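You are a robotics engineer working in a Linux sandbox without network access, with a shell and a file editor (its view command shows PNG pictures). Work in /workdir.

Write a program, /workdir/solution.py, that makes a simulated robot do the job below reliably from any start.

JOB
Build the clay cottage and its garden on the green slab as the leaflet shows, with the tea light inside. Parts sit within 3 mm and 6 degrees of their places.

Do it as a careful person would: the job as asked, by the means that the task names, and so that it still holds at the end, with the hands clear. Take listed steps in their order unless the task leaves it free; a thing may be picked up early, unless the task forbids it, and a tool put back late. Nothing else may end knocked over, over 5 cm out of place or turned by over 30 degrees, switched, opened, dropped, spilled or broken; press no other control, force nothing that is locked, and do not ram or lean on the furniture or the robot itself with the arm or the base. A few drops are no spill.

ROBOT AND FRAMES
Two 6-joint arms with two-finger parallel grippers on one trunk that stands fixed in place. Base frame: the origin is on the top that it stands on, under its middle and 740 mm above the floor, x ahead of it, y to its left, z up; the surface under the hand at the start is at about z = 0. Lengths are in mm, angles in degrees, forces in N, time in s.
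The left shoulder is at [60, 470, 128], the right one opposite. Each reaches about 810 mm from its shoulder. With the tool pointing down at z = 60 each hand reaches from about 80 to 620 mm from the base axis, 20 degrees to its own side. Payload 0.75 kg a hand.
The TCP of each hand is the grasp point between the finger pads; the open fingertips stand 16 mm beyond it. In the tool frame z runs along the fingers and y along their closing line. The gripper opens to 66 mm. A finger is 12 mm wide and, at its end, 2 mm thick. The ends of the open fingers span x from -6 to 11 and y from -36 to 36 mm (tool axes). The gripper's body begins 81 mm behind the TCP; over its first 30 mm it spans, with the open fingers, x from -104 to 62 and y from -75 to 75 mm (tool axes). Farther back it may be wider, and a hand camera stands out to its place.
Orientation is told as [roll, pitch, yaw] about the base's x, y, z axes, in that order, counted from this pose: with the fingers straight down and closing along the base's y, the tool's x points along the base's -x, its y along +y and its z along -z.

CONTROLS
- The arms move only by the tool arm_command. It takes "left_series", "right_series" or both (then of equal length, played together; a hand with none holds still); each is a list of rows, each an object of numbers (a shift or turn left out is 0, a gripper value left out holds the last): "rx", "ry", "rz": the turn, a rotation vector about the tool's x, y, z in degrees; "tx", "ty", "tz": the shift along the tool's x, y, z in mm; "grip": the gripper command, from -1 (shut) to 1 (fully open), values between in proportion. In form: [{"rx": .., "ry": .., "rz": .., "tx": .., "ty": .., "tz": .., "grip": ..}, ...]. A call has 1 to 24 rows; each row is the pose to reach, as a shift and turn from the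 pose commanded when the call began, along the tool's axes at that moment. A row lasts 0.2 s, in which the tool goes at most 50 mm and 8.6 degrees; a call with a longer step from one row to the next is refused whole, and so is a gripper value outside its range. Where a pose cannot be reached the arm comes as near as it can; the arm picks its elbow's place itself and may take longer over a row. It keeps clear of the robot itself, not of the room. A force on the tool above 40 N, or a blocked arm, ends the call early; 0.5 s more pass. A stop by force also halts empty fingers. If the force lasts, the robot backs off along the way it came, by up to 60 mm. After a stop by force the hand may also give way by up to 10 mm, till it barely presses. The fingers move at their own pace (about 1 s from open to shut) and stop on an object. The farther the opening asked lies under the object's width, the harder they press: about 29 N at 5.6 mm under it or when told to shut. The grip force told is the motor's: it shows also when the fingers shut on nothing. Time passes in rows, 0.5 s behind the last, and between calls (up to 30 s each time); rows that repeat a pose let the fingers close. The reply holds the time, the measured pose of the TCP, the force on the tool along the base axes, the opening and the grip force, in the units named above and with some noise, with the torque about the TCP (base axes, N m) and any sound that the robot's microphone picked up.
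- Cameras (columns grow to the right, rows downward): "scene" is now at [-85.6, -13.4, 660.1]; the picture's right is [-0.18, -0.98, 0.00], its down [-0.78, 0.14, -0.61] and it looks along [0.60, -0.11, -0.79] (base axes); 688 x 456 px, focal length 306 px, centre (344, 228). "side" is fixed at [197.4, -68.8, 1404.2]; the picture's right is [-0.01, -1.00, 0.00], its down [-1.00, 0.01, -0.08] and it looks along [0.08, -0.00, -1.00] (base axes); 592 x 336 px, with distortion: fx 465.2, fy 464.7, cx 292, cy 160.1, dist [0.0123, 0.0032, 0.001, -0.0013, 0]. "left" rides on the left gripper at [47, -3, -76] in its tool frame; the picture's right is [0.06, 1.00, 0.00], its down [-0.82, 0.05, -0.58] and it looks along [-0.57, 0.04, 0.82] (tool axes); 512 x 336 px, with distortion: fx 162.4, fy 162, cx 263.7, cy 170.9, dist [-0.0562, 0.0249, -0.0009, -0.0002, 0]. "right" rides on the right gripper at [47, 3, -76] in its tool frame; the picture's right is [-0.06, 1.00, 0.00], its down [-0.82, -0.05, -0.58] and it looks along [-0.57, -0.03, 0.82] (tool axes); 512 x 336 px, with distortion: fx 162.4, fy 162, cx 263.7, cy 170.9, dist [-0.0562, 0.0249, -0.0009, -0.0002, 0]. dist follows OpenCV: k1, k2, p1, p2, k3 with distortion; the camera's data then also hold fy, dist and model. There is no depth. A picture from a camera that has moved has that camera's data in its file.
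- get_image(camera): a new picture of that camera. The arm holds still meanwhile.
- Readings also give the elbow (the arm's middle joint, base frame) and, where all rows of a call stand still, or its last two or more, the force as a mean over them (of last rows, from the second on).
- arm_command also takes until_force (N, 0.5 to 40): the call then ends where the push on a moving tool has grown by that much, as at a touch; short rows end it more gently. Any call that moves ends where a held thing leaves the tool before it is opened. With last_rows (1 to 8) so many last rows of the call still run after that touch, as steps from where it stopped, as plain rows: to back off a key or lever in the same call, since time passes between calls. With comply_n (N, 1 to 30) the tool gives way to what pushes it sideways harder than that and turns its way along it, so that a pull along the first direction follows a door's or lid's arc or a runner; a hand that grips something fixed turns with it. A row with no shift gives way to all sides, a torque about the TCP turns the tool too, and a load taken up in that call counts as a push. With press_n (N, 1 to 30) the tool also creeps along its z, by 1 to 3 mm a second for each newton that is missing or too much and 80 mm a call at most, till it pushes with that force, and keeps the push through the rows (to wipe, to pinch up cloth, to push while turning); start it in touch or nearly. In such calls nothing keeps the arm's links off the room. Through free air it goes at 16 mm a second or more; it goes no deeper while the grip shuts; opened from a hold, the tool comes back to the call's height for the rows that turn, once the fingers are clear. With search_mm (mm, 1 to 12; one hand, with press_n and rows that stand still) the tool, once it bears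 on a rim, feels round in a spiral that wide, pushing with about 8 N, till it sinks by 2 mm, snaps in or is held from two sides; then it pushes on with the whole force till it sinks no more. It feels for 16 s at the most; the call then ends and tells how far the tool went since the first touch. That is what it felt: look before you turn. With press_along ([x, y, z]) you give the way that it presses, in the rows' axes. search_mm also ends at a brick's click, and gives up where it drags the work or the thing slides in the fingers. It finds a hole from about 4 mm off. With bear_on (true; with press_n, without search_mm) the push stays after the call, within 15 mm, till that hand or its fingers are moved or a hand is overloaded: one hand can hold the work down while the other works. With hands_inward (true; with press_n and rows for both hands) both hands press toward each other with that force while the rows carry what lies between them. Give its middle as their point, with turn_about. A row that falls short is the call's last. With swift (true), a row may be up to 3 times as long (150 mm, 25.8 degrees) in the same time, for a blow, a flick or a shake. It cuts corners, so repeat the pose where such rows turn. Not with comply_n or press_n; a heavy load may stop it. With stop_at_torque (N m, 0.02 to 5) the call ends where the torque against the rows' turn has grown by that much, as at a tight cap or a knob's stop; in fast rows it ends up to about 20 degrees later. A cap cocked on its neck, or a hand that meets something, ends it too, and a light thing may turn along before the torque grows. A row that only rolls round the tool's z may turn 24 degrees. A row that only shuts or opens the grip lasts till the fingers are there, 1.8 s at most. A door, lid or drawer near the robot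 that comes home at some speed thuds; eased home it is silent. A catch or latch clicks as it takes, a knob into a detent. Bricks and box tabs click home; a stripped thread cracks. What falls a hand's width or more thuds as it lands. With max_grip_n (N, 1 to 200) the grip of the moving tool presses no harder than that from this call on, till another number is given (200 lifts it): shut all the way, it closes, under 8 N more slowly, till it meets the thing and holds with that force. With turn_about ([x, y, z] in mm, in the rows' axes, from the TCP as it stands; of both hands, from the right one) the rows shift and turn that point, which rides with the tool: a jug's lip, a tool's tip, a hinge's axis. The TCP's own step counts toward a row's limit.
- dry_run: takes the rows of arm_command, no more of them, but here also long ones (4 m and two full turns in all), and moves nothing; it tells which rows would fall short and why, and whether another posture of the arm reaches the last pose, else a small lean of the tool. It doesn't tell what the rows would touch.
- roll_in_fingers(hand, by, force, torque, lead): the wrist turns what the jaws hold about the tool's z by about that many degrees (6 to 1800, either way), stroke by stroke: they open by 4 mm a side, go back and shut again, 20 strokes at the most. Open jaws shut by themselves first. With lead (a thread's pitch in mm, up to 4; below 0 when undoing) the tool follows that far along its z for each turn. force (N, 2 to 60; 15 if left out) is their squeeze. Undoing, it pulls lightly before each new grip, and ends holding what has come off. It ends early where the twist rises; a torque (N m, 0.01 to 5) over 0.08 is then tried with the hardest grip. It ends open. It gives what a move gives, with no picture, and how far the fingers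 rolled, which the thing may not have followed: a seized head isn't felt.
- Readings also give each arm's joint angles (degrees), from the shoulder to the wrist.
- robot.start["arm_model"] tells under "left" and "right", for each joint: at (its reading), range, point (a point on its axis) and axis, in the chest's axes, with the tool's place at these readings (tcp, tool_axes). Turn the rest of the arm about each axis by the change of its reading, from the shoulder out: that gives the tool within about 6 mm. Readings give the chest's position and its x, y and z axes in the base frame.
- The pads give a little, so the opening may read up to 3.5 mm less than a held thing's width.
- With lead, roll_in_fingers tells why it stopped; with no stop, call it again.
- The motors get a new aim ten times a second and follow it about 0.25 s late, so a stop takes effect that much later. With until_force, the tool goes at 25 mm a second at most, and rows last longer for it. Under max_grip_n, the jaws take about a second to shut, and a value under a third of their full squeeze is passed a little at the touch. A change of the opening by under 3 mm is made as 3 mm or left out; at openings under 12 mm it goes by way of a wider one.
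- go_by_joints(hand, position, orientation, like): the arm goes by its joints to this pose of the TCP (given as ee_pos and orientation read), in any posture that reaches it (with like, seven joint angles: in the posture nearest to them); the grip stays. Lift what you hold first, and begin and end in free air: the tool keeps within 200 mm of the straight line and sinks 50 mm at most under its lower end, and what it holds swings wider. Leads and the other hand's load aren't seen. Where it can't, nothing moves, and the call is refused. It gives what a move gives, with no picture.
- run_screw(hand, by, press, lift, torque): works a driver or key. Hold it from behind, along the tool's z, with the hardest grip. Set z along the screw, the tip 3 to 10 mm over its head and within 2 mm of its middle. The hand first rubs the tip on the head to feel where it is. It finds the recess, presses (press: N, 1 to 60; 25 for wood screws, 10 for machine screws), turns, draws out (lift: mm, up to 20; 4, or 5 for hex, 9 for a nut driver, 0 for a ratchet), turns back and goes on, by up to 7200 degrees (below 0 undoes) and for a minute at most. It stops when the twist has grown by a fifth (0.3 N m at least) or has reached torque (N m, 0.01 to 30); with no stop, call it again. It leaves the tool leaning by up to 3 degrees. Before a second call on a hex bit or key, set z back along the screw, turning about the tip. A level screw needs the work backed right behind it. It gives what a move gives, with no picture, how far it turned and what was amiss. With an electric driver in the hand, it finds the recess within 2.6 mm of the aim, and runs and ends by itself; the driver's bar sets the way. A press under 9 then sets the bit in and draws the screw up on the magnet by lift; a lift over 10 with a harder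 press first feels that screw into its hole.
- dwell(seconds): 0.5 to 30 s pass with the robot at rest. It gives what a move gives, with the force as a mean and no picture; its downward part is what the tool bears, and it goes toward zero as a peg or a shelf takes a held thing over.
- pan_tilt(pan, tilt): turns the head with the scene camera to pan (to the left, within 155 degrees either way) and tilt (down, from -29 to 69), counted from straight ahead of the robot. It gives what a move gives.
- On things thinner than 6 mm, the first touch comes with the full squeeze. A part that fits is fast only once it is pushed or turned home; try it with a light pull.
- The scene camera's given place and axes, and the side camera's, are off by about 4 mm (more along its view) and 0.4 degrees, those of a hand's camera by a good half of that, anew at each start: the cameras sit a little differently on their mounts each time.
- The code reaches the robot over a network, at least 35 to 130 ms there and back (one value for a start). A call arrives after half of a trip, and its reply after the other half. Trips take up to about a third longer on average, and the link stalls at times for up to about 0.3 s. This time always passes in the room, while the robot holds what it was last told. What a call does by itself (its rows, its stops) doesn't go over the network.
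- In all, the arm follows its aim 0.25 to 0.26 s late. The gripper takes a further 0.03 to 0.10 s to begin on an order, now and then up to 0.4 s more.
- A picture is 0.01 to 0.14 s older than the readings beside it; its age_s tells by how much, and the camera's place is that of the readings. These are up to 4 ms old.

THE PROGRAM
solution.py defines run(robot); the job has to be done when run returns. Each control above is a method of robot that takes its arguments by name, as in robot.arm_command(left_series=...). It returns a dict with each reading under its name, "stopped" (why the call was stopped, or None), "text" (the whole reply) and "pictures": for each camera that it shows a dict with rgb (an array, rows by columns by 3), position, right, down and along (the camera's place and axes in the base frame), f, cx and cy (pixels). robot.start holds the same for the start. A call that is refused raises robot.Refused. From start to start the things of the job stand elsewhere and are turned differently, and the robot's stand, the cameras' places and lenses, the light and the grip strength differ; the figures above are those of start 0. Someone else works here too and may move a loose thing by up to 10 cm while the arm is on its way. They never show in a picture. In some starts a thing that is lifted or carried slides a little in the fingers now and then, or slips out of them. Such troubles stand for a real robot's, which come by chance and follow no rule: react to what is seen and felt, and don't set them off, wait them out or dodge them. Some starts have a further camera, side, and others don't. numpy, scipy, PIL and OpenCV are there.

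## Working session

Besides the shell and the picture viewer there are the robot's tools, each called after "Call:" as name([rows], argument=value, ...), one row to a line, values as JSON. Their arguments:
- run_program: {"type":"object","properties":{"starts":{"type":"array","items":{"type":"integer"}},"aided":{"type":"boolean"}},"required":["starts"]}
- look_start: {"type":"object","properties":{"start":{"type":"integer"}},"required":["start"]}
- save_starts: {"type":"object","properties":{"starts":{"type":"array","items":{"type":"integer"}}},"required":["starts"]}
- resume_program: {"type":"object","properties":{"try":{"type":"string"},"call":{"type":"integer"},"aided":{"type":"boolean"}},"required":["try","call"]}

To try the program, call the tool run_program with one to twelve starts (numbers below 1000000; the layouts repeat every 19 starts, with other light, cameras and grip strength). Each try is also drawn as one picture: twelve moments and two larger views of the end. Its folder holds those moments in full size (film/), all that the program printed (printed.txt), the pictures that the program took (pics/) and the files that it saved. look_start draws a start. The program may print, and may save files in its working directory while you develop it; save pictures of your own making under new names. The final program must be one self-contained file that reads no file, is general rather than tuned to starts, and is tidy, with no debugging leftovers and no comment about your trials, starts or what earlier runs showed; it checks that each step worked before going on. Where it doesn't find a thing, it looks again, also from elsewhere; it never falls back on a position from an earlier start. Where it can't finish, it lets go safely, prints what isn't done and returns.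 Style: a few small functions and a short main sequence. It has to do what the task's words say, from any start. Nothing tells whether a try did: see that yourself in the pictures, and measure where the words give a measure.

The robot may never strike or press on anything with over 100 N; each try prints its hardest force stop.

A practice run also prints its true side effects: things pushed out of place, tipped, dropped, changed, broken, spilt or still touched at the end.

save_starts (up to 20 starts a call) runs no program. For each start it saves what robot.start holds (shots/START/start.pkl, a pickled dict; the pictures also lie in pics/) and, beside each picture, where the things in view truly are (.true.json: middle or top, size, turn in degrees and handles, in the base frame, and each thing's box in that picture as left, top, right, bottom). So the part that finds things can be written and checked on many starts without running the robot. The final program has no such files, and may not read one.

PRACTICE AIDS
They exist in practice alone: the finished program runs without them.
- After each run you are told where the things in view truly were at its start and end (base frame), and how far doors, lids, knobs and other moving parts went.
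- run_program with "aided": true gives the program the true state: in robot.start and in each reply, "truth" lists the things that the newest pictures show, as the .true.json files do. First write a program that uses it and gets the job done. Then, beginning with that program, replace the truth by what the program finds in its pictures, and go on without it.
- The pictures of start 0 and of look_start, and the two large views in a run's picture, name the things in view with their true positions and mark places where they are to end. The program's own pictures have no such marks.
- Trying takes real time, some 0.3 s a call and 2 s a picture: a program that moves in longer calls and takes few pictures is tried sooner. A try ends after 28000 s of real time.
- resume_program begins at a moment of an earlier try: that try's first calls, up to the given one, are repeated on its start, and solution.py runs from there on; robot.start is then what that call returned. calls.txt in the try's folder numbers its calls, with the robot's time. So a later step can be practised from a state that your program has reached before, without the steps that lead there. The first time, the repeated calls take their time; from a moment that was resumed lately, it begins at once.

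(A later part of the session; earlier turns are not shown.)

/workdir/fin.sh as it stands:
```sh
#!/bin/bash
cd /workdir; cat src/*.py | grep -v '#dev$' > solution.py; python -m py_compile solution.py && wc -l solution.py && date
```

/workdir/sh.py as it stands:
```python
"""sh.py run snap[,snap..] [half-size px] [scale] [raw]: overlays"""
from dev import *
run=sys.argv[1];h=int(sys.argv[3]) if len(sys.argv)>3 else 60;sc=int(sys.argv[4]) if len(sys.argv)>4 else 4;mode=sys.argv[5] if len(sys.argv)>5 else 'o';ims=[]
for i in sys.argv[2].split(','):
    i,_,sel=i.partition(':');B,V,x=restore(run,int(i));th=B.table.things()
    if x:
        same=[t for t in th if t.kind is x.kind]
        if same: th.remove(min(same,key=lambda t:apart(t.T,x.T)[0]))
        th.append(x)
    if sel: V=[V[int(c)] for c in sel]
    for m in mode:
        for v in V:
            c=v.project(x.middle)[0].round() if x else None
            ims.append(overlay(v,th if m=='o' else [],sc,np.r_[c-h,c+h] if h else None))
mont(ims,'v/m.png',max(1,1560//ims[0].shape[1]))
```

```bash
cd /workdir && grep -B26 -m1 "TROUBLE the toad" runs/028_start204/notes.txt | grep -v "refresh\|stand merit" | sed 's/ corr.*doubt/ /' | cut -c1-190; python sh.py 028_start204 125,127,129,131 32 6 o; cp v/m.png v/m1.png;  python sh.py 028_start206 69,71 32 6 ro; python -c "
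import cv2,numpy as np
cv2.imwrite('v/m.png',cv2.resize(np.vstack([cv2.imread('v/m1.png'),cv2.imread('v/m.png')]),None,fx=.85,fy=.85,interpolation=cv2.INTER_AREA))"
```

```text
[666] gauge slip (1 -0.3 -0.1 0.6 1.7 0) merit 0.71 off (-0.79 0.1 0.09 -0.78 0.88 0)  (0.5 0.8 0.3 1.6 1.1 1.3) #120
[666] at (-0.42 0.43 0.1)
[670] inspect 0.71 (-0.1 -0.3 -0.3 -1.2 0 0) #121
[677] ==== FILL toadstool
[683] locate toadstool (216.2 -451.8 27.7) 2.96 0.66 from (219.7 -457.3 26.6) #123
[683] route right -15 (0 0 26) seat
[687] recheck (-0.31 0.01 -0.15 0.27 0.38 -0.12) 0.63 #124
[688] at grasp (-0.52 0.45 0.43 0.03 -0.02 -0.18)
[689] shut 21.80 (-0.1 0.4 1.1 0 0.2 -0.2)
[696] gauge slip (0.7 -1.4 1.1 0.2 4 0) merit 0.57 off (-1.3 -0.1 25.9 -0.1 3.9 0)  (0.6 0.8 0.5 1.5 1.2 1.4) #125
[697] over gate 12
[699] gauge slip (3.3 -0.2 -1.1 0.6 5.2 0.1) merit 0.56 off (-3.3 1.2 17.4 -0.6 5.4 0)  (0.5 0.8 0.4 1.5 1 1.3) #126
[701] at (-0.8 -1.6 11.4)
[704] gauge slip (-0.6 -0.9 0 1.6 -1.1 -0.2) merit 0.61 off (-0.6 -0.5 11.5 -2.3 -0.6 0)  (0.4 0.7 0.4 1.4 0.9 1.3) #127
[704] at (-0.9 0.5 11.4)
[705] over gate 12
[707] gauge slip (3 -1 -0.7 2 5.2 -0.5) merit 0.46 off (-4 1 16.5 -2.1 5.2 0)  (0.3 0.7 0.4 1.4 0.5 1.3) #128
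[709] at (-1 -2.8 12.8)
[712] gauge slip (-2.6 -0.1 0.7 0.2 -4.2 -0.8) merit 0.62 off (1.7 -2.5 12.2 -1.5 -3.8 0)  (0.5 0.7 0.3 1.4 1 1.4) #129
[712] at (0 -1.9 12.1)
[712] TROUBLE the toadstool has shifted in the fingers
```

View /workdir/v/m.png

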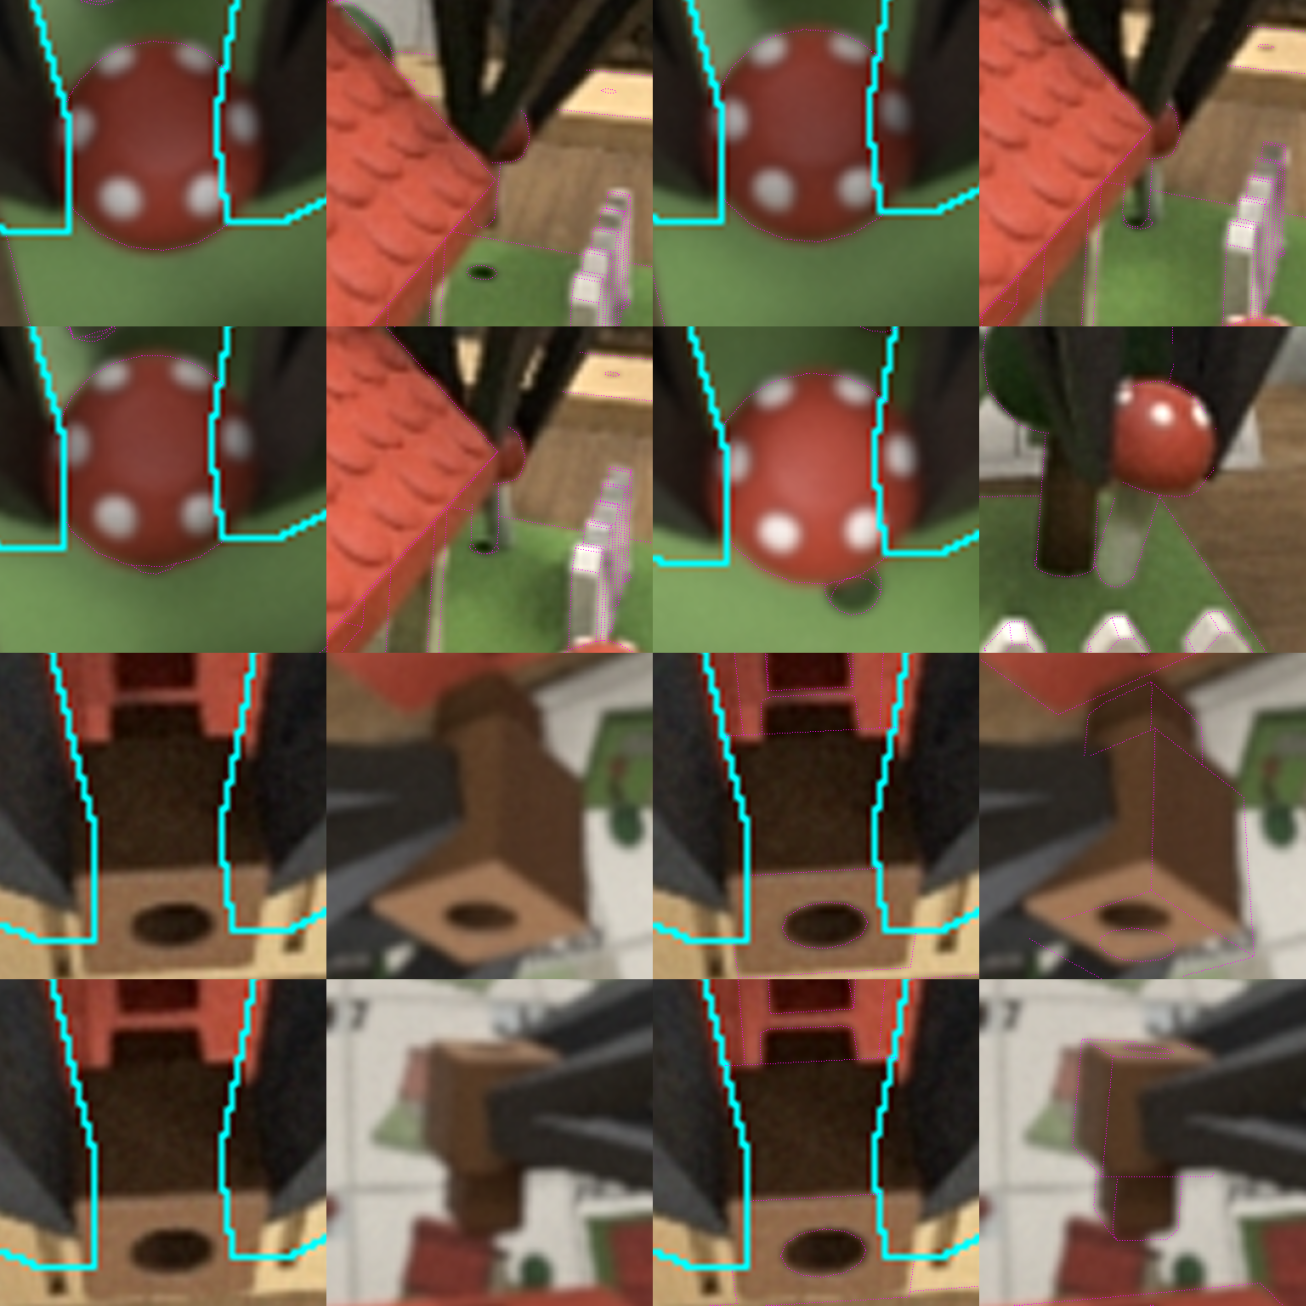

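```bash
cd /workdir && cp -r src src_028 && ./fin.sh && cp solution.py final_b.py && grep -n "note(\|snap(\|_LOG\|_B\b\|truth\|\.trace\|open(" solution.py; awk 'length>130' solution.py | wc -l; grep -n "#" solution.py | grep -v -- "-----" | cut -c1-170
```

```text
1900 solution.py
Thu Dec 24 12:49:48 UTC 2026
0
310:CHIMNEY.faintness = TRUNK.faintness = 0.11  # From above, brown clay hardly stands out from the wood.
312:CROWN.freedom = np.repeat([1, 0], 3)  # Its outline doesn't tell how it is turned.
316:TOADSTOOL.wobble = 1.5  # The pads don't hold its round cap square.
487:            # The robot's own guard goes by the aim as it is sent.
647:# Ranges of log(red / green), log(blue / green) and log brightness, counted from those of the table's wood.
653:# How far shade and the light thrown back by nearby things may widen those ranges.
657:# A finger's cross-sections: z, its span in x, and its span outward from the gripping line.
1026:# What the arms keep off: the camera's mast, and, counted from the board, the leaflet, the pots and the walls.
```

Call:
run_program(starts=[380,381,382,383,384,385,386,387,388,389], aided=false)

```text
start 380: the program ran to its end; ended at 1542 s after 852 calls; force stops 0; side effects: none; picture: runs/029_start380/film.png
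truly, at the start (base frame, mm): green clay garden slab middle [401.0, -7.0, 19.0], turned -96.0 degrees; battery tea light middle [268.0, 23.0, 26.0], turned -106.0 degrees; cottage back wall middle [476.0, 230.0, 46.0], turned -90.0 degrees; cottage doorway wall middle [421.0, 230.0, 46.0], turned -90.0 degrees; blue clay door middle [256.0, 230.0, 42.0], turned -90.0 degrees; cottage gable wall middle [366.0, 230.0, 57.0], turned -90.0 degrees; cottage gable wall middle [311.0, 230.0, 57.0], turned -90.0 degrees; red clay roof middle [456.0, -210.0, 41.0], turned -90.0 degrees; square clay chimney middle [534.0, -340.0, 25.0], turned 136.0 degrees; clay tree trunk middle [446.0, -385.0, 44.0], turned -90.0 degrees; clay tree crown middle [341.0, -200.0, 30.0], turned -90.0 degrees; white clay fence middle [381.0, -355.0, 36.0], turned -90.0 degrees; red clay toadstool middle [220.0, -264.0, 27.0], turned 65.0 degrees; red clay toadstool middle [176.0, -380.0, 18.0], turned 153.0 degrees; red clay toadstool middle [171.0, -231.0, 18.0], turned -147.0 degrees; garden pieces block middle [361.0, -355.0, 18.0], turned -90.0 degrees
truly, at the end (base frame, mm): green clay garden slab middle [401.0, -6.0, 19.0], turned -96.0 degrees; battery tea light middle [422.0, 22.0, 40.0], turned -56.0 degrees; cottage back wall middle [454.0, 18.0, 49.0], turned -96.0 degrees; cottage doorway wall middle [391.0, 25.0, 49.0], turned -96.0 degrees; blue clay door middle [392.0, 39.0, 40.0], turned -96.0 degrees; cottage gable wall middle [419.0, -22.0, 71.0], turned -6.0 degrees; cottage gable wall middle [428.0, 64.0, 71.0], turned -6.0 degrees; red clay roof middle [423.0, 22.0, 103.0], turned -96.0 degrees; square clay chimney middle [421.0, -4.0, 139.0], turned -96.0 degrees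; clay tree trunk middle [428.0, -88.0, 46.0], turned 23.0 degrees; clay tree crown middle [428.0, -87.0, 84.0], turned -149.0 degrees; white clay fence middle [338.0, -58.0, 38.0], turned -96.0 degrees; red clay toadstool middle [335.0, 4.0, 35.0], turned -94.0 degrees; red clay toadstool middle [374.0, -92.0, 35.0], turned 36.0 degrees; red clay toadstool middle [356.0, 87.0, 35.0], turned 73.0 degrees; garden pieces block middle [361.0, -355.0, 18.0], turned -90.0 degrees
Trying again: the right arm didn't get there (out of reach).
The cottage and its garden are built.

start 381: the program ran to its end; ended at 1429 s after 771 calls; force stops 0; side effects: none; picture: runs/029_start381/film.png
truly, at the start (base frame, mm): green clay garden slab middle [361.0, 0.0, 19.0], turned -90.0 degrees; battery tea light middle [111.0, -114.0, 17.0], turned 173.0 degrees; cottage back wall middle [476.0, 230.0, 46.0], turned -90.0 degrees; cottage doorway wall middle [421.0, 230.0, 46.0], turned -90.0 degrees; blue clay door middle [256.0, 230.0, 42.0], turned -90.0 degrees; cottage gable wall middle [366.0, 230.0, 57.0], turned -90.0 degrees; cottage gable wall middle [311.0, 230.0, 57.0], turned -90.0 degrees; red clay roof middle [456.0, -210.0, 41.0], turned -90.0 degrees; square clay chimney middle [498.0, -341.0, 25.0], turned 131.0 degrees; clay tree trunk middle [446.0, -385.0, 44.0], turned -90.0 degrees; clay tree crown middle [341.0, -200.0, 30.0], turned -90.0 degrees; white clay fence middle [381.0, -355.0, 36.0], turned -90.0 degrees; red clay toadstool middle [231.0, -189.0, 27.0], turned 133.0 degrees; red clay toadstool middle [183.0, -382.0, 18.0], turned 33.0 degrees; red clay toadstool middle [194.0, -287.0, 18.0], turned 105.0 degrees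; cottage ware board middle [371.0, 0.0, 5.0], turned -90.0 degrees
truly, at the end (base frame, mm): green clay garden slab middle [361.0, 0.0, 19.0], turned -90.0 degrees; battery tea light middle [379.0, 30.0, 40.0], turned 66.0 degrees; cottage back wall middle [411.0, 30.0, 49.0], turned -90.0 degrees; cottage doorway wall middle [347.0, 30.0, 49.0], turned -90.0 degrees; blue clay door middle [348.0, 44.0, 40.0], turned -90.0 degrees; cottage gable wall middle [379.0, -13.0, 71.0], turned 0.0 degrees; cottage gable wall middle [379.0, 73.0, 71.0], turned 0.0 degrees; red clay roof middle [379.0, 29.0, 103.0], turned -90.0 degrees; square clay chimney middle [379.0, 4.0, 139.0], turned -180.0 degrees; clay tree trunk middle [396.0, -78.0, 46.0], turned 22.0 degrees; clay tree crown middle [396.0, -79.0, 84.0], turned -142.0 degrees; white clay fence middle [304.0, -58.0, 38.0], turned 90.0 degrees; red clay toadstool middle [307.0, 88.0, 35.0], turned 9.0 degrees; red clay toadstool middle [343.0, -88.0, 35.0], turned -168.0 degrees; red clay toadstool middle [294.0, 3.0, 35.0], turned -100.0 degrees; garden pieces block middle [361.0, -355.0, 18.0], turned -90.0 degrees
Trying again: the right arm didn't get there (out of reach).
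Trying again: the right arm didn't get there (out of reach).
The cottage and its garden are built.

start 382: the program ran to its end; ended at 1439 s after 757 calls; force stops 0; side effects: none; picture: runs/029_start382/film.png
truly, at the start (base frame, mm): green clay garden slab middle [361.0, 0.0, 19.0], turned -90.0 degrees; battery tea light middle [195.0, -28.0, 23.0], turned 31.0 degrees; cottage back wall middle [476.0, 230.0, 46.0], turned -90.0 degrees; cottage doorway wall middle [421.0, 230.0, 46.0], turned -90.0 degrees; blue clay door middle [256.0, 230.0, 42.0], turned -90.0 degrees; cottage gable wall middle [366.0, 230.0, 57.0], turned -90.0 degrees; cottage gable wall middle [311.0, 230.0, 57.0], turned -90.0 degrees; red clay roof middle [456.0, -210.0, 41.0], turned -90.0 degrees; square clay chimney middle [512.0, -384.0, 25.0], turned 18.0 degrees; clay tree trunk middle [446.0, -385.0, 44.0], turned -90.0 degrees; clay tree crown middle [341.0, -200.0, 30.0], turned -90.0 degrees; white clay fence middle [381.0, -355.0, 36.0], turned -90.0 degrees; red clay toadstool middle [249.0, -127.0, 27.0], turned -9.0 degrees; red clay toadstool middle [188.0, -256.0, 18.0], turned -130.0 degrees; red clay toadstool middle [228.0, -206.0, 26.0], turned 136.0 degrees; slab rack middle [371.0, 230.0, 18.0], turned -90.0 degrees
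truly, at the end (base frame, mm): green clay garden slab middle [361.0, 0.0, 19.0], turned -90.0 degrees; battery tea light middle [380.0, 30.0, 40.0], turned 85.0 degrees; cottage back wall middle [411.0, 30.0, 49.0], turned -90.0 degrees; cottage doorway wall middle [347.0, 30.0, 49.0], turned -90.0 degrees; blue clay door middle [347.0, 44.0, 40.0], turned -90.0 degrees; cottage gable wall middle [378.0, -13.0, 71.0], turned 0.0 degrees; cottage gable wall middle [379.0, 72.0, 71.0], turned 0.0 degrees; red clay roof middle [378.0, 30.0, 103.0], turned -90.0 degrees; square clay chimney middle [378.0, 5.0, 139.0], turned 179.0 degrees; clay tree trunk middle [396.0, -78.0, 46.0], turned 21.0 degrees; clay tree crown middle [396.0, -78.0, 84.0], turned -150.0 degrees; white clay fence middle [303.0, -58.0, 38.0], turned -90.0 degrees; red clay toadstool middle [306.0, 88.0, 35.0], turned 14.0 degrees; red clay toadstool middle [343.0, -88.0, 35.0], turned 76.0 degrees; red clay toadstool middle [294.0, 2.0, 35.0], turned 87.0 degrees; garden pieces block middle [360.0, -356.0, 18.0], turned -90.0 degrees
Trying again: the roof is not where it was seen.
The cottage and its garden are built.

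start 383: the program ran to its end; ended at 1426 s after 749 calls; force stops 0; side effects: none; picture: runs/029_start383/film.png
truly, at the start (base frame, mm): green clay garden slab middle [366.0, 16.0, 19.0], turned -14.0 degrees; battery tea light middle [154.0, 42.0, 17.0], turned 178.0 degrees; cottage back wall middle [476.0, 230.0, 46.0], turned -90.0 degrees; cottage doorway wall middle [421.0, 230.0, 46.0], turned -90.0 degrees; blue clay door middle [256.0, 230.0, 42.0], turned -90.0 degrees; cottage gable wall middle [366.0, 230.0, 57.0], turned -90.0 degrees; cottage gable wall middle [311.0, 230.0, 57.0], turned -90.0 degrees; red clay roof middle [467.0, -182.0, 41.0], turned -84.0 degrees; square clay chimney middle [531.0, -301.0, 25.0], turned -117.0 degrees; clay tree trunk middle [446.0, -385.0, 44.0], turned -90.0 degrees; clay tree crown middle [341.0, -200.0, 30.0], turned -90.0 degrees; white clay fence middle [381.0, -355.0, 36.0], turned -90.0 degrees; red clay toadstool middle [136.0, -80.0, 9.0], turned -115.0 degrees; red clay toadstool middle [179.0, -358.0, 18.0], turned -17.0 degrees; red clay toadstool middle [169.0, -193.0, 18.0], turned -21.0 degrees; slab rack middle [371.0, 230.0, 18.0], turned -90.0 degrees
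truly, at the end (base frame, mm): green clay garden slab middle [366.0, 16.0, 19.0], turned -14.0 degrees; battery tea light middle [342.0, 42.0, 40.0], turned 149.0 degrees; cottage back wall middle [350.0, 72.0, 49.0], turned -14.0 degrees; cottage doorway wall middle [334.0, 10.0, 49.0], turned -14.0 degrees; blue clay door middle [320.0, 13.0, 40.0], turned -14.0 degrees; cottage gable wall middle [384.0, 31.0, 71.0], turned -104.0 degrees; cottage gable wall middle [301.0, 52.0, 71.0], turned -104.0 degrees; red clay roof middle [343.0, 42.0, 103.0], turned -14.0 degrees; square clay chimney middle [369.0, 36.0, 139.0], turned -14.0 degrees; clay tree trunk middle [450.0, 31.0, 46.0], turned 60.0 degrees; clay tree crown middle [451.0, 31.0, 84.0], turned -111.0 degrees; white clay fence middle [409.0, -54.0, 38.0], turned 166.0 degrees; red clay toadstool middle [268.0, -15.0, 35.0], turned 73.0 degrees; red clay toadstool middle [347.0, -48.0, 35.0], turned -134.0 degrees; red clay toadstool middle [448.0, -22.0, 35.0], turned -118.0 degrees; garden pieces block middle [361.0, -354.0, 18.0], turned -90.0 degrees
The cottage and its garden are built.

start 384: the program ran to its end; ended at 1486 s after 798 calls; force stops 0; side effects: none; picture: runs/029_start384/film.png
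truly, at the start (base frame, mm): green clay garden slab middle [385.0, 11.0, 19.0], turned 100.0 degrees; battery tea light middle [116.0, -192.0, 17.0], turned -58.0 degrees; cottage back wall middle [476.0, 230.0, 46.0], turned -90.0 degrees; cottage doorway wall middle [421.0, 230.0, 46.0], turned -90.0 degrees; blue clay door middle [256.0, 230.0, 42.0], turned -90.0 degrees; cottage gable wall middle [366.0, 230.0, 57.0], turned -90.0 degrees; cottage gable wall middle [311.0, 230.0, 57.0], turned -90.0 degrees; red clay roof middle [456.0, -210.0, 41.0], turned -90.0 degrees; square clay chimney middle [555.0, -301.0, 16.0], turned 64.0 degrees; clay tree trunk middle [446.0, -385.0, 44.0], turned -90.0 degrees; clay tree crown middle [341.0, -200.0, 30.0], turned -90.0 degrees; white clay fence middle [381.0, -355.0, 36.0], turned -90.0 degrees; red clay toadstool middle [171.0, -326.0, 18.0], turned 80.0 degrees; red clay toadstool middle [195.0, -441.0, 18.0], turned -145.0 degrees; red clay toadstool middle [199.0, -392.0, 18.0], turned -147.0 degrees; slab rack middle [371.0, 230.0, 18.0], turned -90.0 degrees
truly, at the end (base frame, mm): green clay garden slab middle [385.0, 11.0, 19.0], turned 100.0 degrees; battery tea light middle [373.0, -21.0, 40.0], turned -147.0 degrees; cottage back wall middle [341.0, -27.0, 49.0], turned -80.0 degrees; cottage doorway wall middle [405.0, -16.0, 49.0], turned 100.0 degrees; blue clay door middle [407.0, -30.0, 40.0], turned -80.0 degrees; cottage gable wall middle [381.0, -65.0, 71.0], turned 10.0 degrees; cottage gable wall middle [366.0, 20.0, 71.0], turned 10.0 degrees; red clay roof middle [374.0, -22.0, 103.0], turned 100.0 degrees; square clay chimney middle [370.0, 4.0, 139.0], turned -170.0 degrees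; clay tree trunk middle [338.0, 82.0, 46.0], turned -21.0 degrees; clay tree crown middle [337.0, 82.0, 84.0], turned 152.0 degrees; white clay fence middle [433.0, 77.0, 38.0], turned 100.0 degrees; red clay toadstool middle [388.0, 101.0, 35.0], turned -152.0 degrees; red clay toadstool middle [454.0, -67.0, 35.0], turned 152.0 degrees; red clay toadstool middle [452.0, 20.0, 35.0], turned 41.0 degrees; garden pieces block middle [360.0, -355.0, 18.0], turned -90.0 degrees
The cottage and its garden are built.

start 385: the program ran to its end; ended at 1409 s after 759 calls; force stops 0; side effects: none; picture: runs/029_start385/film.png
truly, at the start (base frame, mm): green clay garden slab middle [311.0, -50.0, 19.0], turned -90.0 degrees; battery tea light middle [70.0, -131.0, 17.0], turned 130.0 degrees; cottage back wall middle [426.0, 180.0, 46.0], turned -90.0 degrees; cottage doorway wall middle [371.0, 180.0, 46.0], turned -90.0 degrees; blue clay door middle [206.0, 180.0, 42.0], turned -90.0 degrees; cottage gable wall middle [316.0, 180.0, 57.0], turned -90.0 degrees; cottage gable wall middle [261.0, 180.0, 57.0], turned -90.0 degrees; red clay roof middle [406.0, -260.0, 41.0], turned -90.0 degrees; square clay chimney middle [471.0, -388.0, 25.0], turned 56.0 degrees; clay tree trunk middle [396.0, -435.0, 44.0], turned -90.0 degrees; clay tree crown middle [291.0, -250.0, 30.0], turned -90.0 degrees; white clay fence middle [331.0, -405.0, 36.0], turned -90.0 degrees; red clay toadstool middle [148.0, -244.0, 18.0], turned -2.0 degrees; red clay toadstool middle [215.0, -212.0, 27.0], turned 65.0 degrees; red clay toadstool middle [147.0, -342.0, 18.0], turned -106.0 degrees; slab rack middle [321.0, 180.0, 18.0], turned -90.0 degrees
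truly, at the end (base frame, mm): green clay garden slab middle [311.0, -50.0, 19.0], turned -90.0 degrees; battery tea light middle [329.0, -20.0, 40.0], turned 108.0 degrees; cottage back wall middle [362.0, -20.0, 49.0], turned -90.0 degrees; cottage doorway wall middle [298.0, -20.0, 49.0], turned -90.0 degrees; blue clay door middle [298.0, -6.0, 40.0], turned 90.0 degrees; cottage gable wall middle [330.0, -63.0, 71.0], turned 0.0 degrees; cottage gable wall middle [330.0, 23.0, 71.0], turned 0.0 degrees; red clay roof middle [330.0, -19.0, 103.0], turned -90.0 degrees; square clay chimney middle [330.0, -46.0, 139.0], turned -180.0 degrees; clay tree trunk middle [346.0, -128.0, 46.0], turned 27.0 degrees; clay tree crown middle [347.0, -128.0, 84.0], turned -127.0 degrees; white clay fence middle [253.0, -107.0, 38.0], turned 90.0 degrees; red clay toadstool middle [244.0, -46.0, 35.0], turned 150.0 degrees; red clay toadstool middle [256.0, 38.0, 35.0], turned -72.0 degrees; red clay toadstool middle [294.0, -138.0, 35.0], turned -106.0 degrees; garden pieces block middle [312.0, -405.0, 18.0], turned -90.0 degrees
Trying again: the right arm didn't get there (out of reach).
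The cottage and its garden are built.

start 386: the program ran to its end; ended at 1565 s after 816 calls; force stops 0; side effects: none; picture: runs/029_start386/film.png
truly, at the start (base frame, mm): green clay garden slab middle [380.0, 26.0, 19.0], turned 94.0 degrees; battery tea light middle [309.0, -139.0, 26.0], turned 74.0 degrees; cottage back wall middle [476.0, 230.0, 46.0], turned -90.0 degrees; cottage doorway wall middle [421.0, 230.0, 46.0], turned -90.0 degrees; blue clay door middle [256.0, 230.0, 42.0], turned -90.0 degrees; cottage gable wall middle [366.0, 230.0, 57.0], turned -90.0 degrees; cottage gable wall middle [311.0, 230.0, 57.0], turned -90.0 degrees; red clay roof middle [456.0, -210.0, 41.0], turned -90.0 degrees; square clay chimney middle [429.0, -452.0, 16.0], turned 76.0 degrees; clay tree trunk middle [446.0, -385.0, 44.0], turned -90.0 degrees; clay tree crown middle [341.0, -200.0, 30.0], turned -90.0 degrees; white clay fence middle [381.0, -355.0, 36.0], turned -90.0 degrees; red clay toadstool middle [177.0, -119.0, 18.0], turned 1.0 degrees; red clay toadstool middle [192.0, -400.0, 18.0], turned 78.0 degrees; red clay toadstool middle [174.0, -178.0, 18.0], turned -164.0 degrees; slab rack middle [371.0, 230.0, 18.0], turned -90.0 degrees
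truly, at the end (base frame, mm): green clay garden slab middle [380.0, 26.0, 19.0], turned 94.0 degrees; battery tea light middle [364.0, -5.0, 40.0], turned -122.0 degrees; cottage back wall middle [333.0, -7.0, 49.0], turned -86.0 degrees; cottage doorway wall middle [397.0, -3.0, 49.0], turned 94.0 degrees; blue clay door middle [397.0, -16.0, 40.0], turned -86.0 degrees; cottage gable wall middle [368.0, -48.0, 71.0], turned 4.0 degrees; cottage gable wall middle [362.0, 37.0, 71.0], turned 4.0 degrees; red clay roof middle [365.0, -5.0, 103.0], turned 94.0 degrees; square clay chimney middle [363.0, 21.0, 139.0], turned 94.0 degrees; clay tree trunk middle [340.0, 101.0, 46.0], turned -19.0 degrees; clay tree crown middle [340.0, 102.0, 84.0], turned -169.0 degrees; white clay fence middle [434.0, 87.0, 38.0], turned 94.0 degrees; red clay toadstool middle [392.0, 115.0, 35.0], turned -71.0 degrees; red clay toadstool middle [441.0, -58.0, 35.0], turned 42.0 degrees; red clay toadstool middle [448.0, 28.0, 35.0], turned 160.0 degrees; garden pieces block middle [361.0, -355.0, 18.0], turned -90.0 degrees
Trying again: the left arm didn't get there (stopped in row 10 (left hand): the held thing left the tool; the commanded pose is now the measured one).
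Trying again: the right arm didn't get there (out of reach).
Trying again: the right arm didn't get there (out of reach).
The cottage and its garden are built.

start 387: the program ran to its end; ended at 1366 s after 738 calls; force stops 0; side effects: none; picture: runs/029_start387/film.png
truly, at the start (base frame, mm): green clay garden slab middle [409.0, 14.0, 19.0], turned -101.0 degrees; battery tea light middle [230.0, 9.0, 26.0], turned 70.0 degrees; cottage back wall middle [476.0, 230.0, 46.0], turned -90.0 degrees; cottage doorway wall middle [421.0, 230.0, 46.0], turned -90.0 degrees; blue clay door middle [256.0, 230.0, 42.0], turned -90.0 degrees; cottage gable wall middle [366.0, 230.0, 57.0], turned -90.0 degrees; cottage gable wall middle [311.0, 230.0, 57.0], turned -90.0 degrees; red clay roof middle [456.0, -210.0, 41.0], turned -90.0 degrees; square clay chimney middle [530.0, -367.0, 25.0], turned 5.0 degrees; clay tree trunk middle [446.0, -385.0, 44.0], turned -90.0 degrees; clay tree crown middle [341.0, -200.0, 30.0], turned -90.0 degrees; white clay fence middle [381.0, -355.0, 36.0], turned -90.0 degrees; red clay toadstool middle [186.0, -163.0, 18.0], turned -47.0 degrees; red clay toadstool middle [164.0, -317.0, 18.0], turned 109.0 degrees; red clay toadstool middle [326.0, -355.0, 33.0], turned -90.0 degrees; slab rack middle [371.0, 230.0, 18.0], turned -90.0 degrees
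truly, at the end (base frame, mm): green clay garden slab middle [408.0, 15.0, 19.0], turned -101.0 degrees; battery tea light middle [432.0, 41.0, 40.0], turned -89.0 degrees; cottage back wall middle [463.0, 36.0, 49.0], turned -101.0 degrees; cottage doorway wall middle [401.0, 48.0, 49.0], turned -101.0 degrees; blue clay door middle [403.0, 61.0, 40.0], turned -101.0 degrees; cottage gable wall middle [424.0, -1.0, 71.0], turned -11.0 degrees; cottage gable wall middle [441.0, 84.0, 71.0], turned -11.0 degrees; red clay roof middle [433.0, 42.0, 103.0], turned -101.0 degrees; square clay chimney middle [428.0, 17.0, 139.0], turned 169.0 degrees; clay tree trunk middle [428.0, -68.0, 46.0], turned 23.0 degrees; clay tree crown middle [429.0, -67.0, 84.0], turned -153.0 degrees; white clay fence middle [341.0, -30.0, 38.0], turned 79.0 degrees; red clay toadstool middle [371.0, 112.0, 35.0], turned 14.0 degrees; red clay toadstool middle [374.0, -67.0, 35.0], turned -35.0 degrees; red clay toadstool middle [344.0, 31.0, 35.0], turned -50.0 degrees; garden pieces block middle [361.0, -355.0, 18.0], turned -90.0 degrees
Trying again: the chimney is not where it was seen.
The cottage and its garden are built.

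start 388: the program ran to its end; ended at 1450 s after 759 calls; force stops 0; side effects: none; picture: runs/029_start388/film.png
truly, at the start (base frame, mm): green clay garden slab middle [418.0, -24.0, 19.0], turned 90.0 degrees; battery tea light middle [268.0, 108.0, 26.0], turned -77.0 degrees; cottage back wall middle [476.0, 230.0, 46.0], turned -90.0 degrees; cottage doorway wall middle [421.0, 230.0, 46.0], turned -90.0 degrees; blue clay door middle [256.0, 230.0, 42.0], turned -90.0 degrees; cottage gable wall middle [366.0, 230.0, 57.0], turned -90.0 degrees; cottage gable wall middle [311.0, 230.0, 57.0], turned -90.0 degrees; red clay roof middle [456.0, -210.0, 41.0], turned -90.0 degrees; square clay chimney middle [510.0, -297.0, 25.0], turned -58.0 degrees; clay tree trunk middle [446.0, -385.0, 44.0], turned -90.0 degrees; clay tree crown middle [341.0, -200.0, 30.0], turned -90.0 degrees; white clay fence middle [381.0, -355.0, 36.0], turned -90.0 degrees; red clay toadstool middle [186.0, -142.0, 18.0], turned -93.0 degrees; red clay toadstool middle [263.0, -229.0, 27.0], turned -71.0 degrees; red clay toadstool middle [186.0, -206.0, 18.0], turned -66.0 degrees; slab rack middle [371.0, 230.0, 18.0], turned -90.0 degrees
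truly, at the end (base frame, mm): green clay garden slab middle [418.0, -24.0, 19.0], turned 90.0 degrees; battery tea light middle [399.0, -54.0, 40.0], turned -118.0 degrees; cottage back wall middle [368.0, -54.0, 49.0], turned -90.0 degrees; cottage doorway wall middle [432.0, -54.0, 49.0], turned 90.0 degrees; blue clay door middle [432.0, -68.0, 40.0], turned -90.0 degrees; cottage gable wall middle [400.0, -97.0, 71.0], turned 0.0 degrees; cottage gable wall middle [400.0, -11.0, 71.0], turned 0.0 degrees; red clay roof middle [400.0, -54.0, 103.0], turned 90.0 degrees; square clay chimney middle [401.0, -28.0, 139.0], turned 0.0 degrees; clay tree trunk middle [383.0, 55.0, 46.0], turned -31.0 degrees; clay tree crown middle [383.0, 55.0, 84.0], turned 149.0 degrees; white clay fence middle [476.0, 34.0, 38.0], turned 90.0 degrees; red clay toadstool middle [436.0, 64.0, 35.0], turned -165.0 degrees; red clay toadstool middle [485.0, -27.0, 35.0], turned -111.0 degrees; red clay toadstool middle [473.0, -112.0, 35.0], turned 135.0 degrees; garden pieces block middle [361.0, -355.0, 18.0], turned -90.0 degrees
Trying again: the toadstool is not where it was seen.
The cottage and its garden are built.

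start 389: the program ran to its end; ended at 1465 s after 799 calls; force stops 0; side effects: none; picture: runs/029_start389/film.png
truly, at the start (base frame, mm): green clay garden slab middle [357.0, -35.0, 19.0], turned 107.0 degrees; battery tea light middle [108.0, -10.0, 17.0], turned 177.0 degrees; cottage back wall middle [426.0, 180.0, 46.0], turned -90.0 degrees; cottage doorway wall middle [371.0, 180.0, 46.0], turned -90.0 degrees; blue clay door middle [206.0, 180.0, 42.0], turned -90.0 degrees; cottage gable wall middle [316.0, 180.0, 57.0], turned -90.0 degrees; cottage gable wall middle [261.0, 180.0, 57.0], turned -90.0 degrees; red clay roof middle [406.0, -260.0, 41.0], turned -90.0 degrees; square clay chimney middle [518.0, -322.0, 16.0], turned -130.0 degrees; clay tree trunk middle [396.0, -435.0, 44.0], turned -90.0 degrees; clay tree crown middle [291.0, -250.0, 30.0], turned -90.0 degrees; white clay fence middle [331.0, -405.0, 36.0], turned -90.0 degrees; red clay toadstool middle [151.0, -181.0, 18.0], turned 105.0 degrees; red clay toadstool middle [115.0, -362.0, 18.0], turned -84.0 degrees; red clay toadstool middle [132.0, -228.0, 13.0], turned -80.0 degrees; slab rack middle [321.0, 180.0, 18.0], turned -90.0 degrees
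truly, at the end (base frame, mm): green clay garden slab middle [357.0, -35.0, 19.0], turned 107.0 degrees; battery tea light middle [348.0, -69.0, 40.0], turned -166.0 degrees; cottage back wall middle [319.0, -79.0, 49.0], turned -73.0 degrees; cottage doorway wall middle [380.0, -60.0, 49.0], turned 107.0 degrees; blue clay door middle [383.0, -73.0, 40.0], turned -73.0 degrees; cottage gable wall middle [362.0, -110.0, 71.0], turned -163.0 degrees; cottage gable wall middle [337.0, -28.0, 71.0], turned -163.0 degrees; red clay roof middle [350.0, -69.0, 103.0], turned 107.0 degrees; square clay chimney middle [342.0, -44.0, 139.0], turned -73.0 degrees; clay tree trunk middle [301.0, 29.0, 46.0], turned -31.0 degrees; clay tree crown middle [301.0, 29.0, 84.0], turned 121.0 degrees; white clay fence middle [396.0, 37.0, 38.0], turned 107.0 degrees; red clay toadstool middle [349.0, 54.0, 35.0], turned 99.0 degrees; red clay toadstool middle [436.0, -103.0, 35.0], turned 156.0 degrees; red clay toadstool middle [422.0, -19.0, 35.0], turned 21.0 degrees; garden pieces block middle [310.0, -405.0, 18.0], turned -90.0 degrees
The cottage and its garden are built.
```

```bash
cd /workdir && ls && cmp solution.py final_b.py && wc -l solution.py && ls runs 2>/dev/null | tail -15
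```

```text
__pycache__
dev.py
dr.py
drops.py
ev.py
fin.sh
final_a.py
final_b.py
fitlib.py
foot.pkl
harness.py
ins.py
leaf.pkl
mk.sh
mock
mock.py
models.py
mont.py
moves.pkl
mv.py
nv.py
o1
par.sh
pics
plot.py
pose_023_start152.pkl
rep.py
replay.py
runs
sh.py
shots
solution.py
src
src_013
src_016
src_017
src_019
src_021
src_023
src_027
src_028
start0
t1.py
t10.py
t11.py
t12.py
t13.py
t14.py
t15.py
t16.py
t17.py
t18.py
t19.py
t2.py
t20.py
t21.py
t22.py
t23.py
t24.py
t25.py
t26.py
t27.py
t28.py
t29.py
t3.py
t30.py
t31.py
t32.py
t33.py
t34.py
t35.py
t36.py
t37.py
t38.py
t39.py
t4.py
t40.py
t41.py
t42.py
t43.py
t44.py
t45.py
t46.py
t47.py
t48.py
t49.py
t5.py
t50.py
t51.py
t52.py
t53.py
t54.py
t55.py
t56.py
t57.py
t58.py
t59.py
t6.py
t60.py
t61.py
t62.py
t63.py
t64.py
t65.py
t7.py
t8.py
t9.py
t_rect.py
v
x1.py
x2.py
x3.py
x4.py
x5.py
x6.py
x7.py
xlib.py
1900 solution.py
028_start205
028_start206
028_start207
028_start208
028_start226
029_start380
029_start381
029_start382
029_start383
029_start384
029_start385
029_start386
029_start387
029_start388
029_start389
```

```bash
cd /workdir && cat runs/029_start386/printed.txt; grep -n -i "left the tool" runs/029_start386/calls.txt | head; ls runs/029_start386; wc -l runs/029_start386/calls.txt
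```

```text
Trying again: the left arm didn't get there (stopped in row 10 (left hand): the held thing left the tool; the commanded pose is now the measured one).
Trying again: the right arm didn't get there (out of reach).
Trying again: the right arm didn't get there (out of reach).
The cottage and its garden are built.
calls.txt
film
film.png
pics
printed.txt
solution.py
816 runs/029_start386/calls.txt
```

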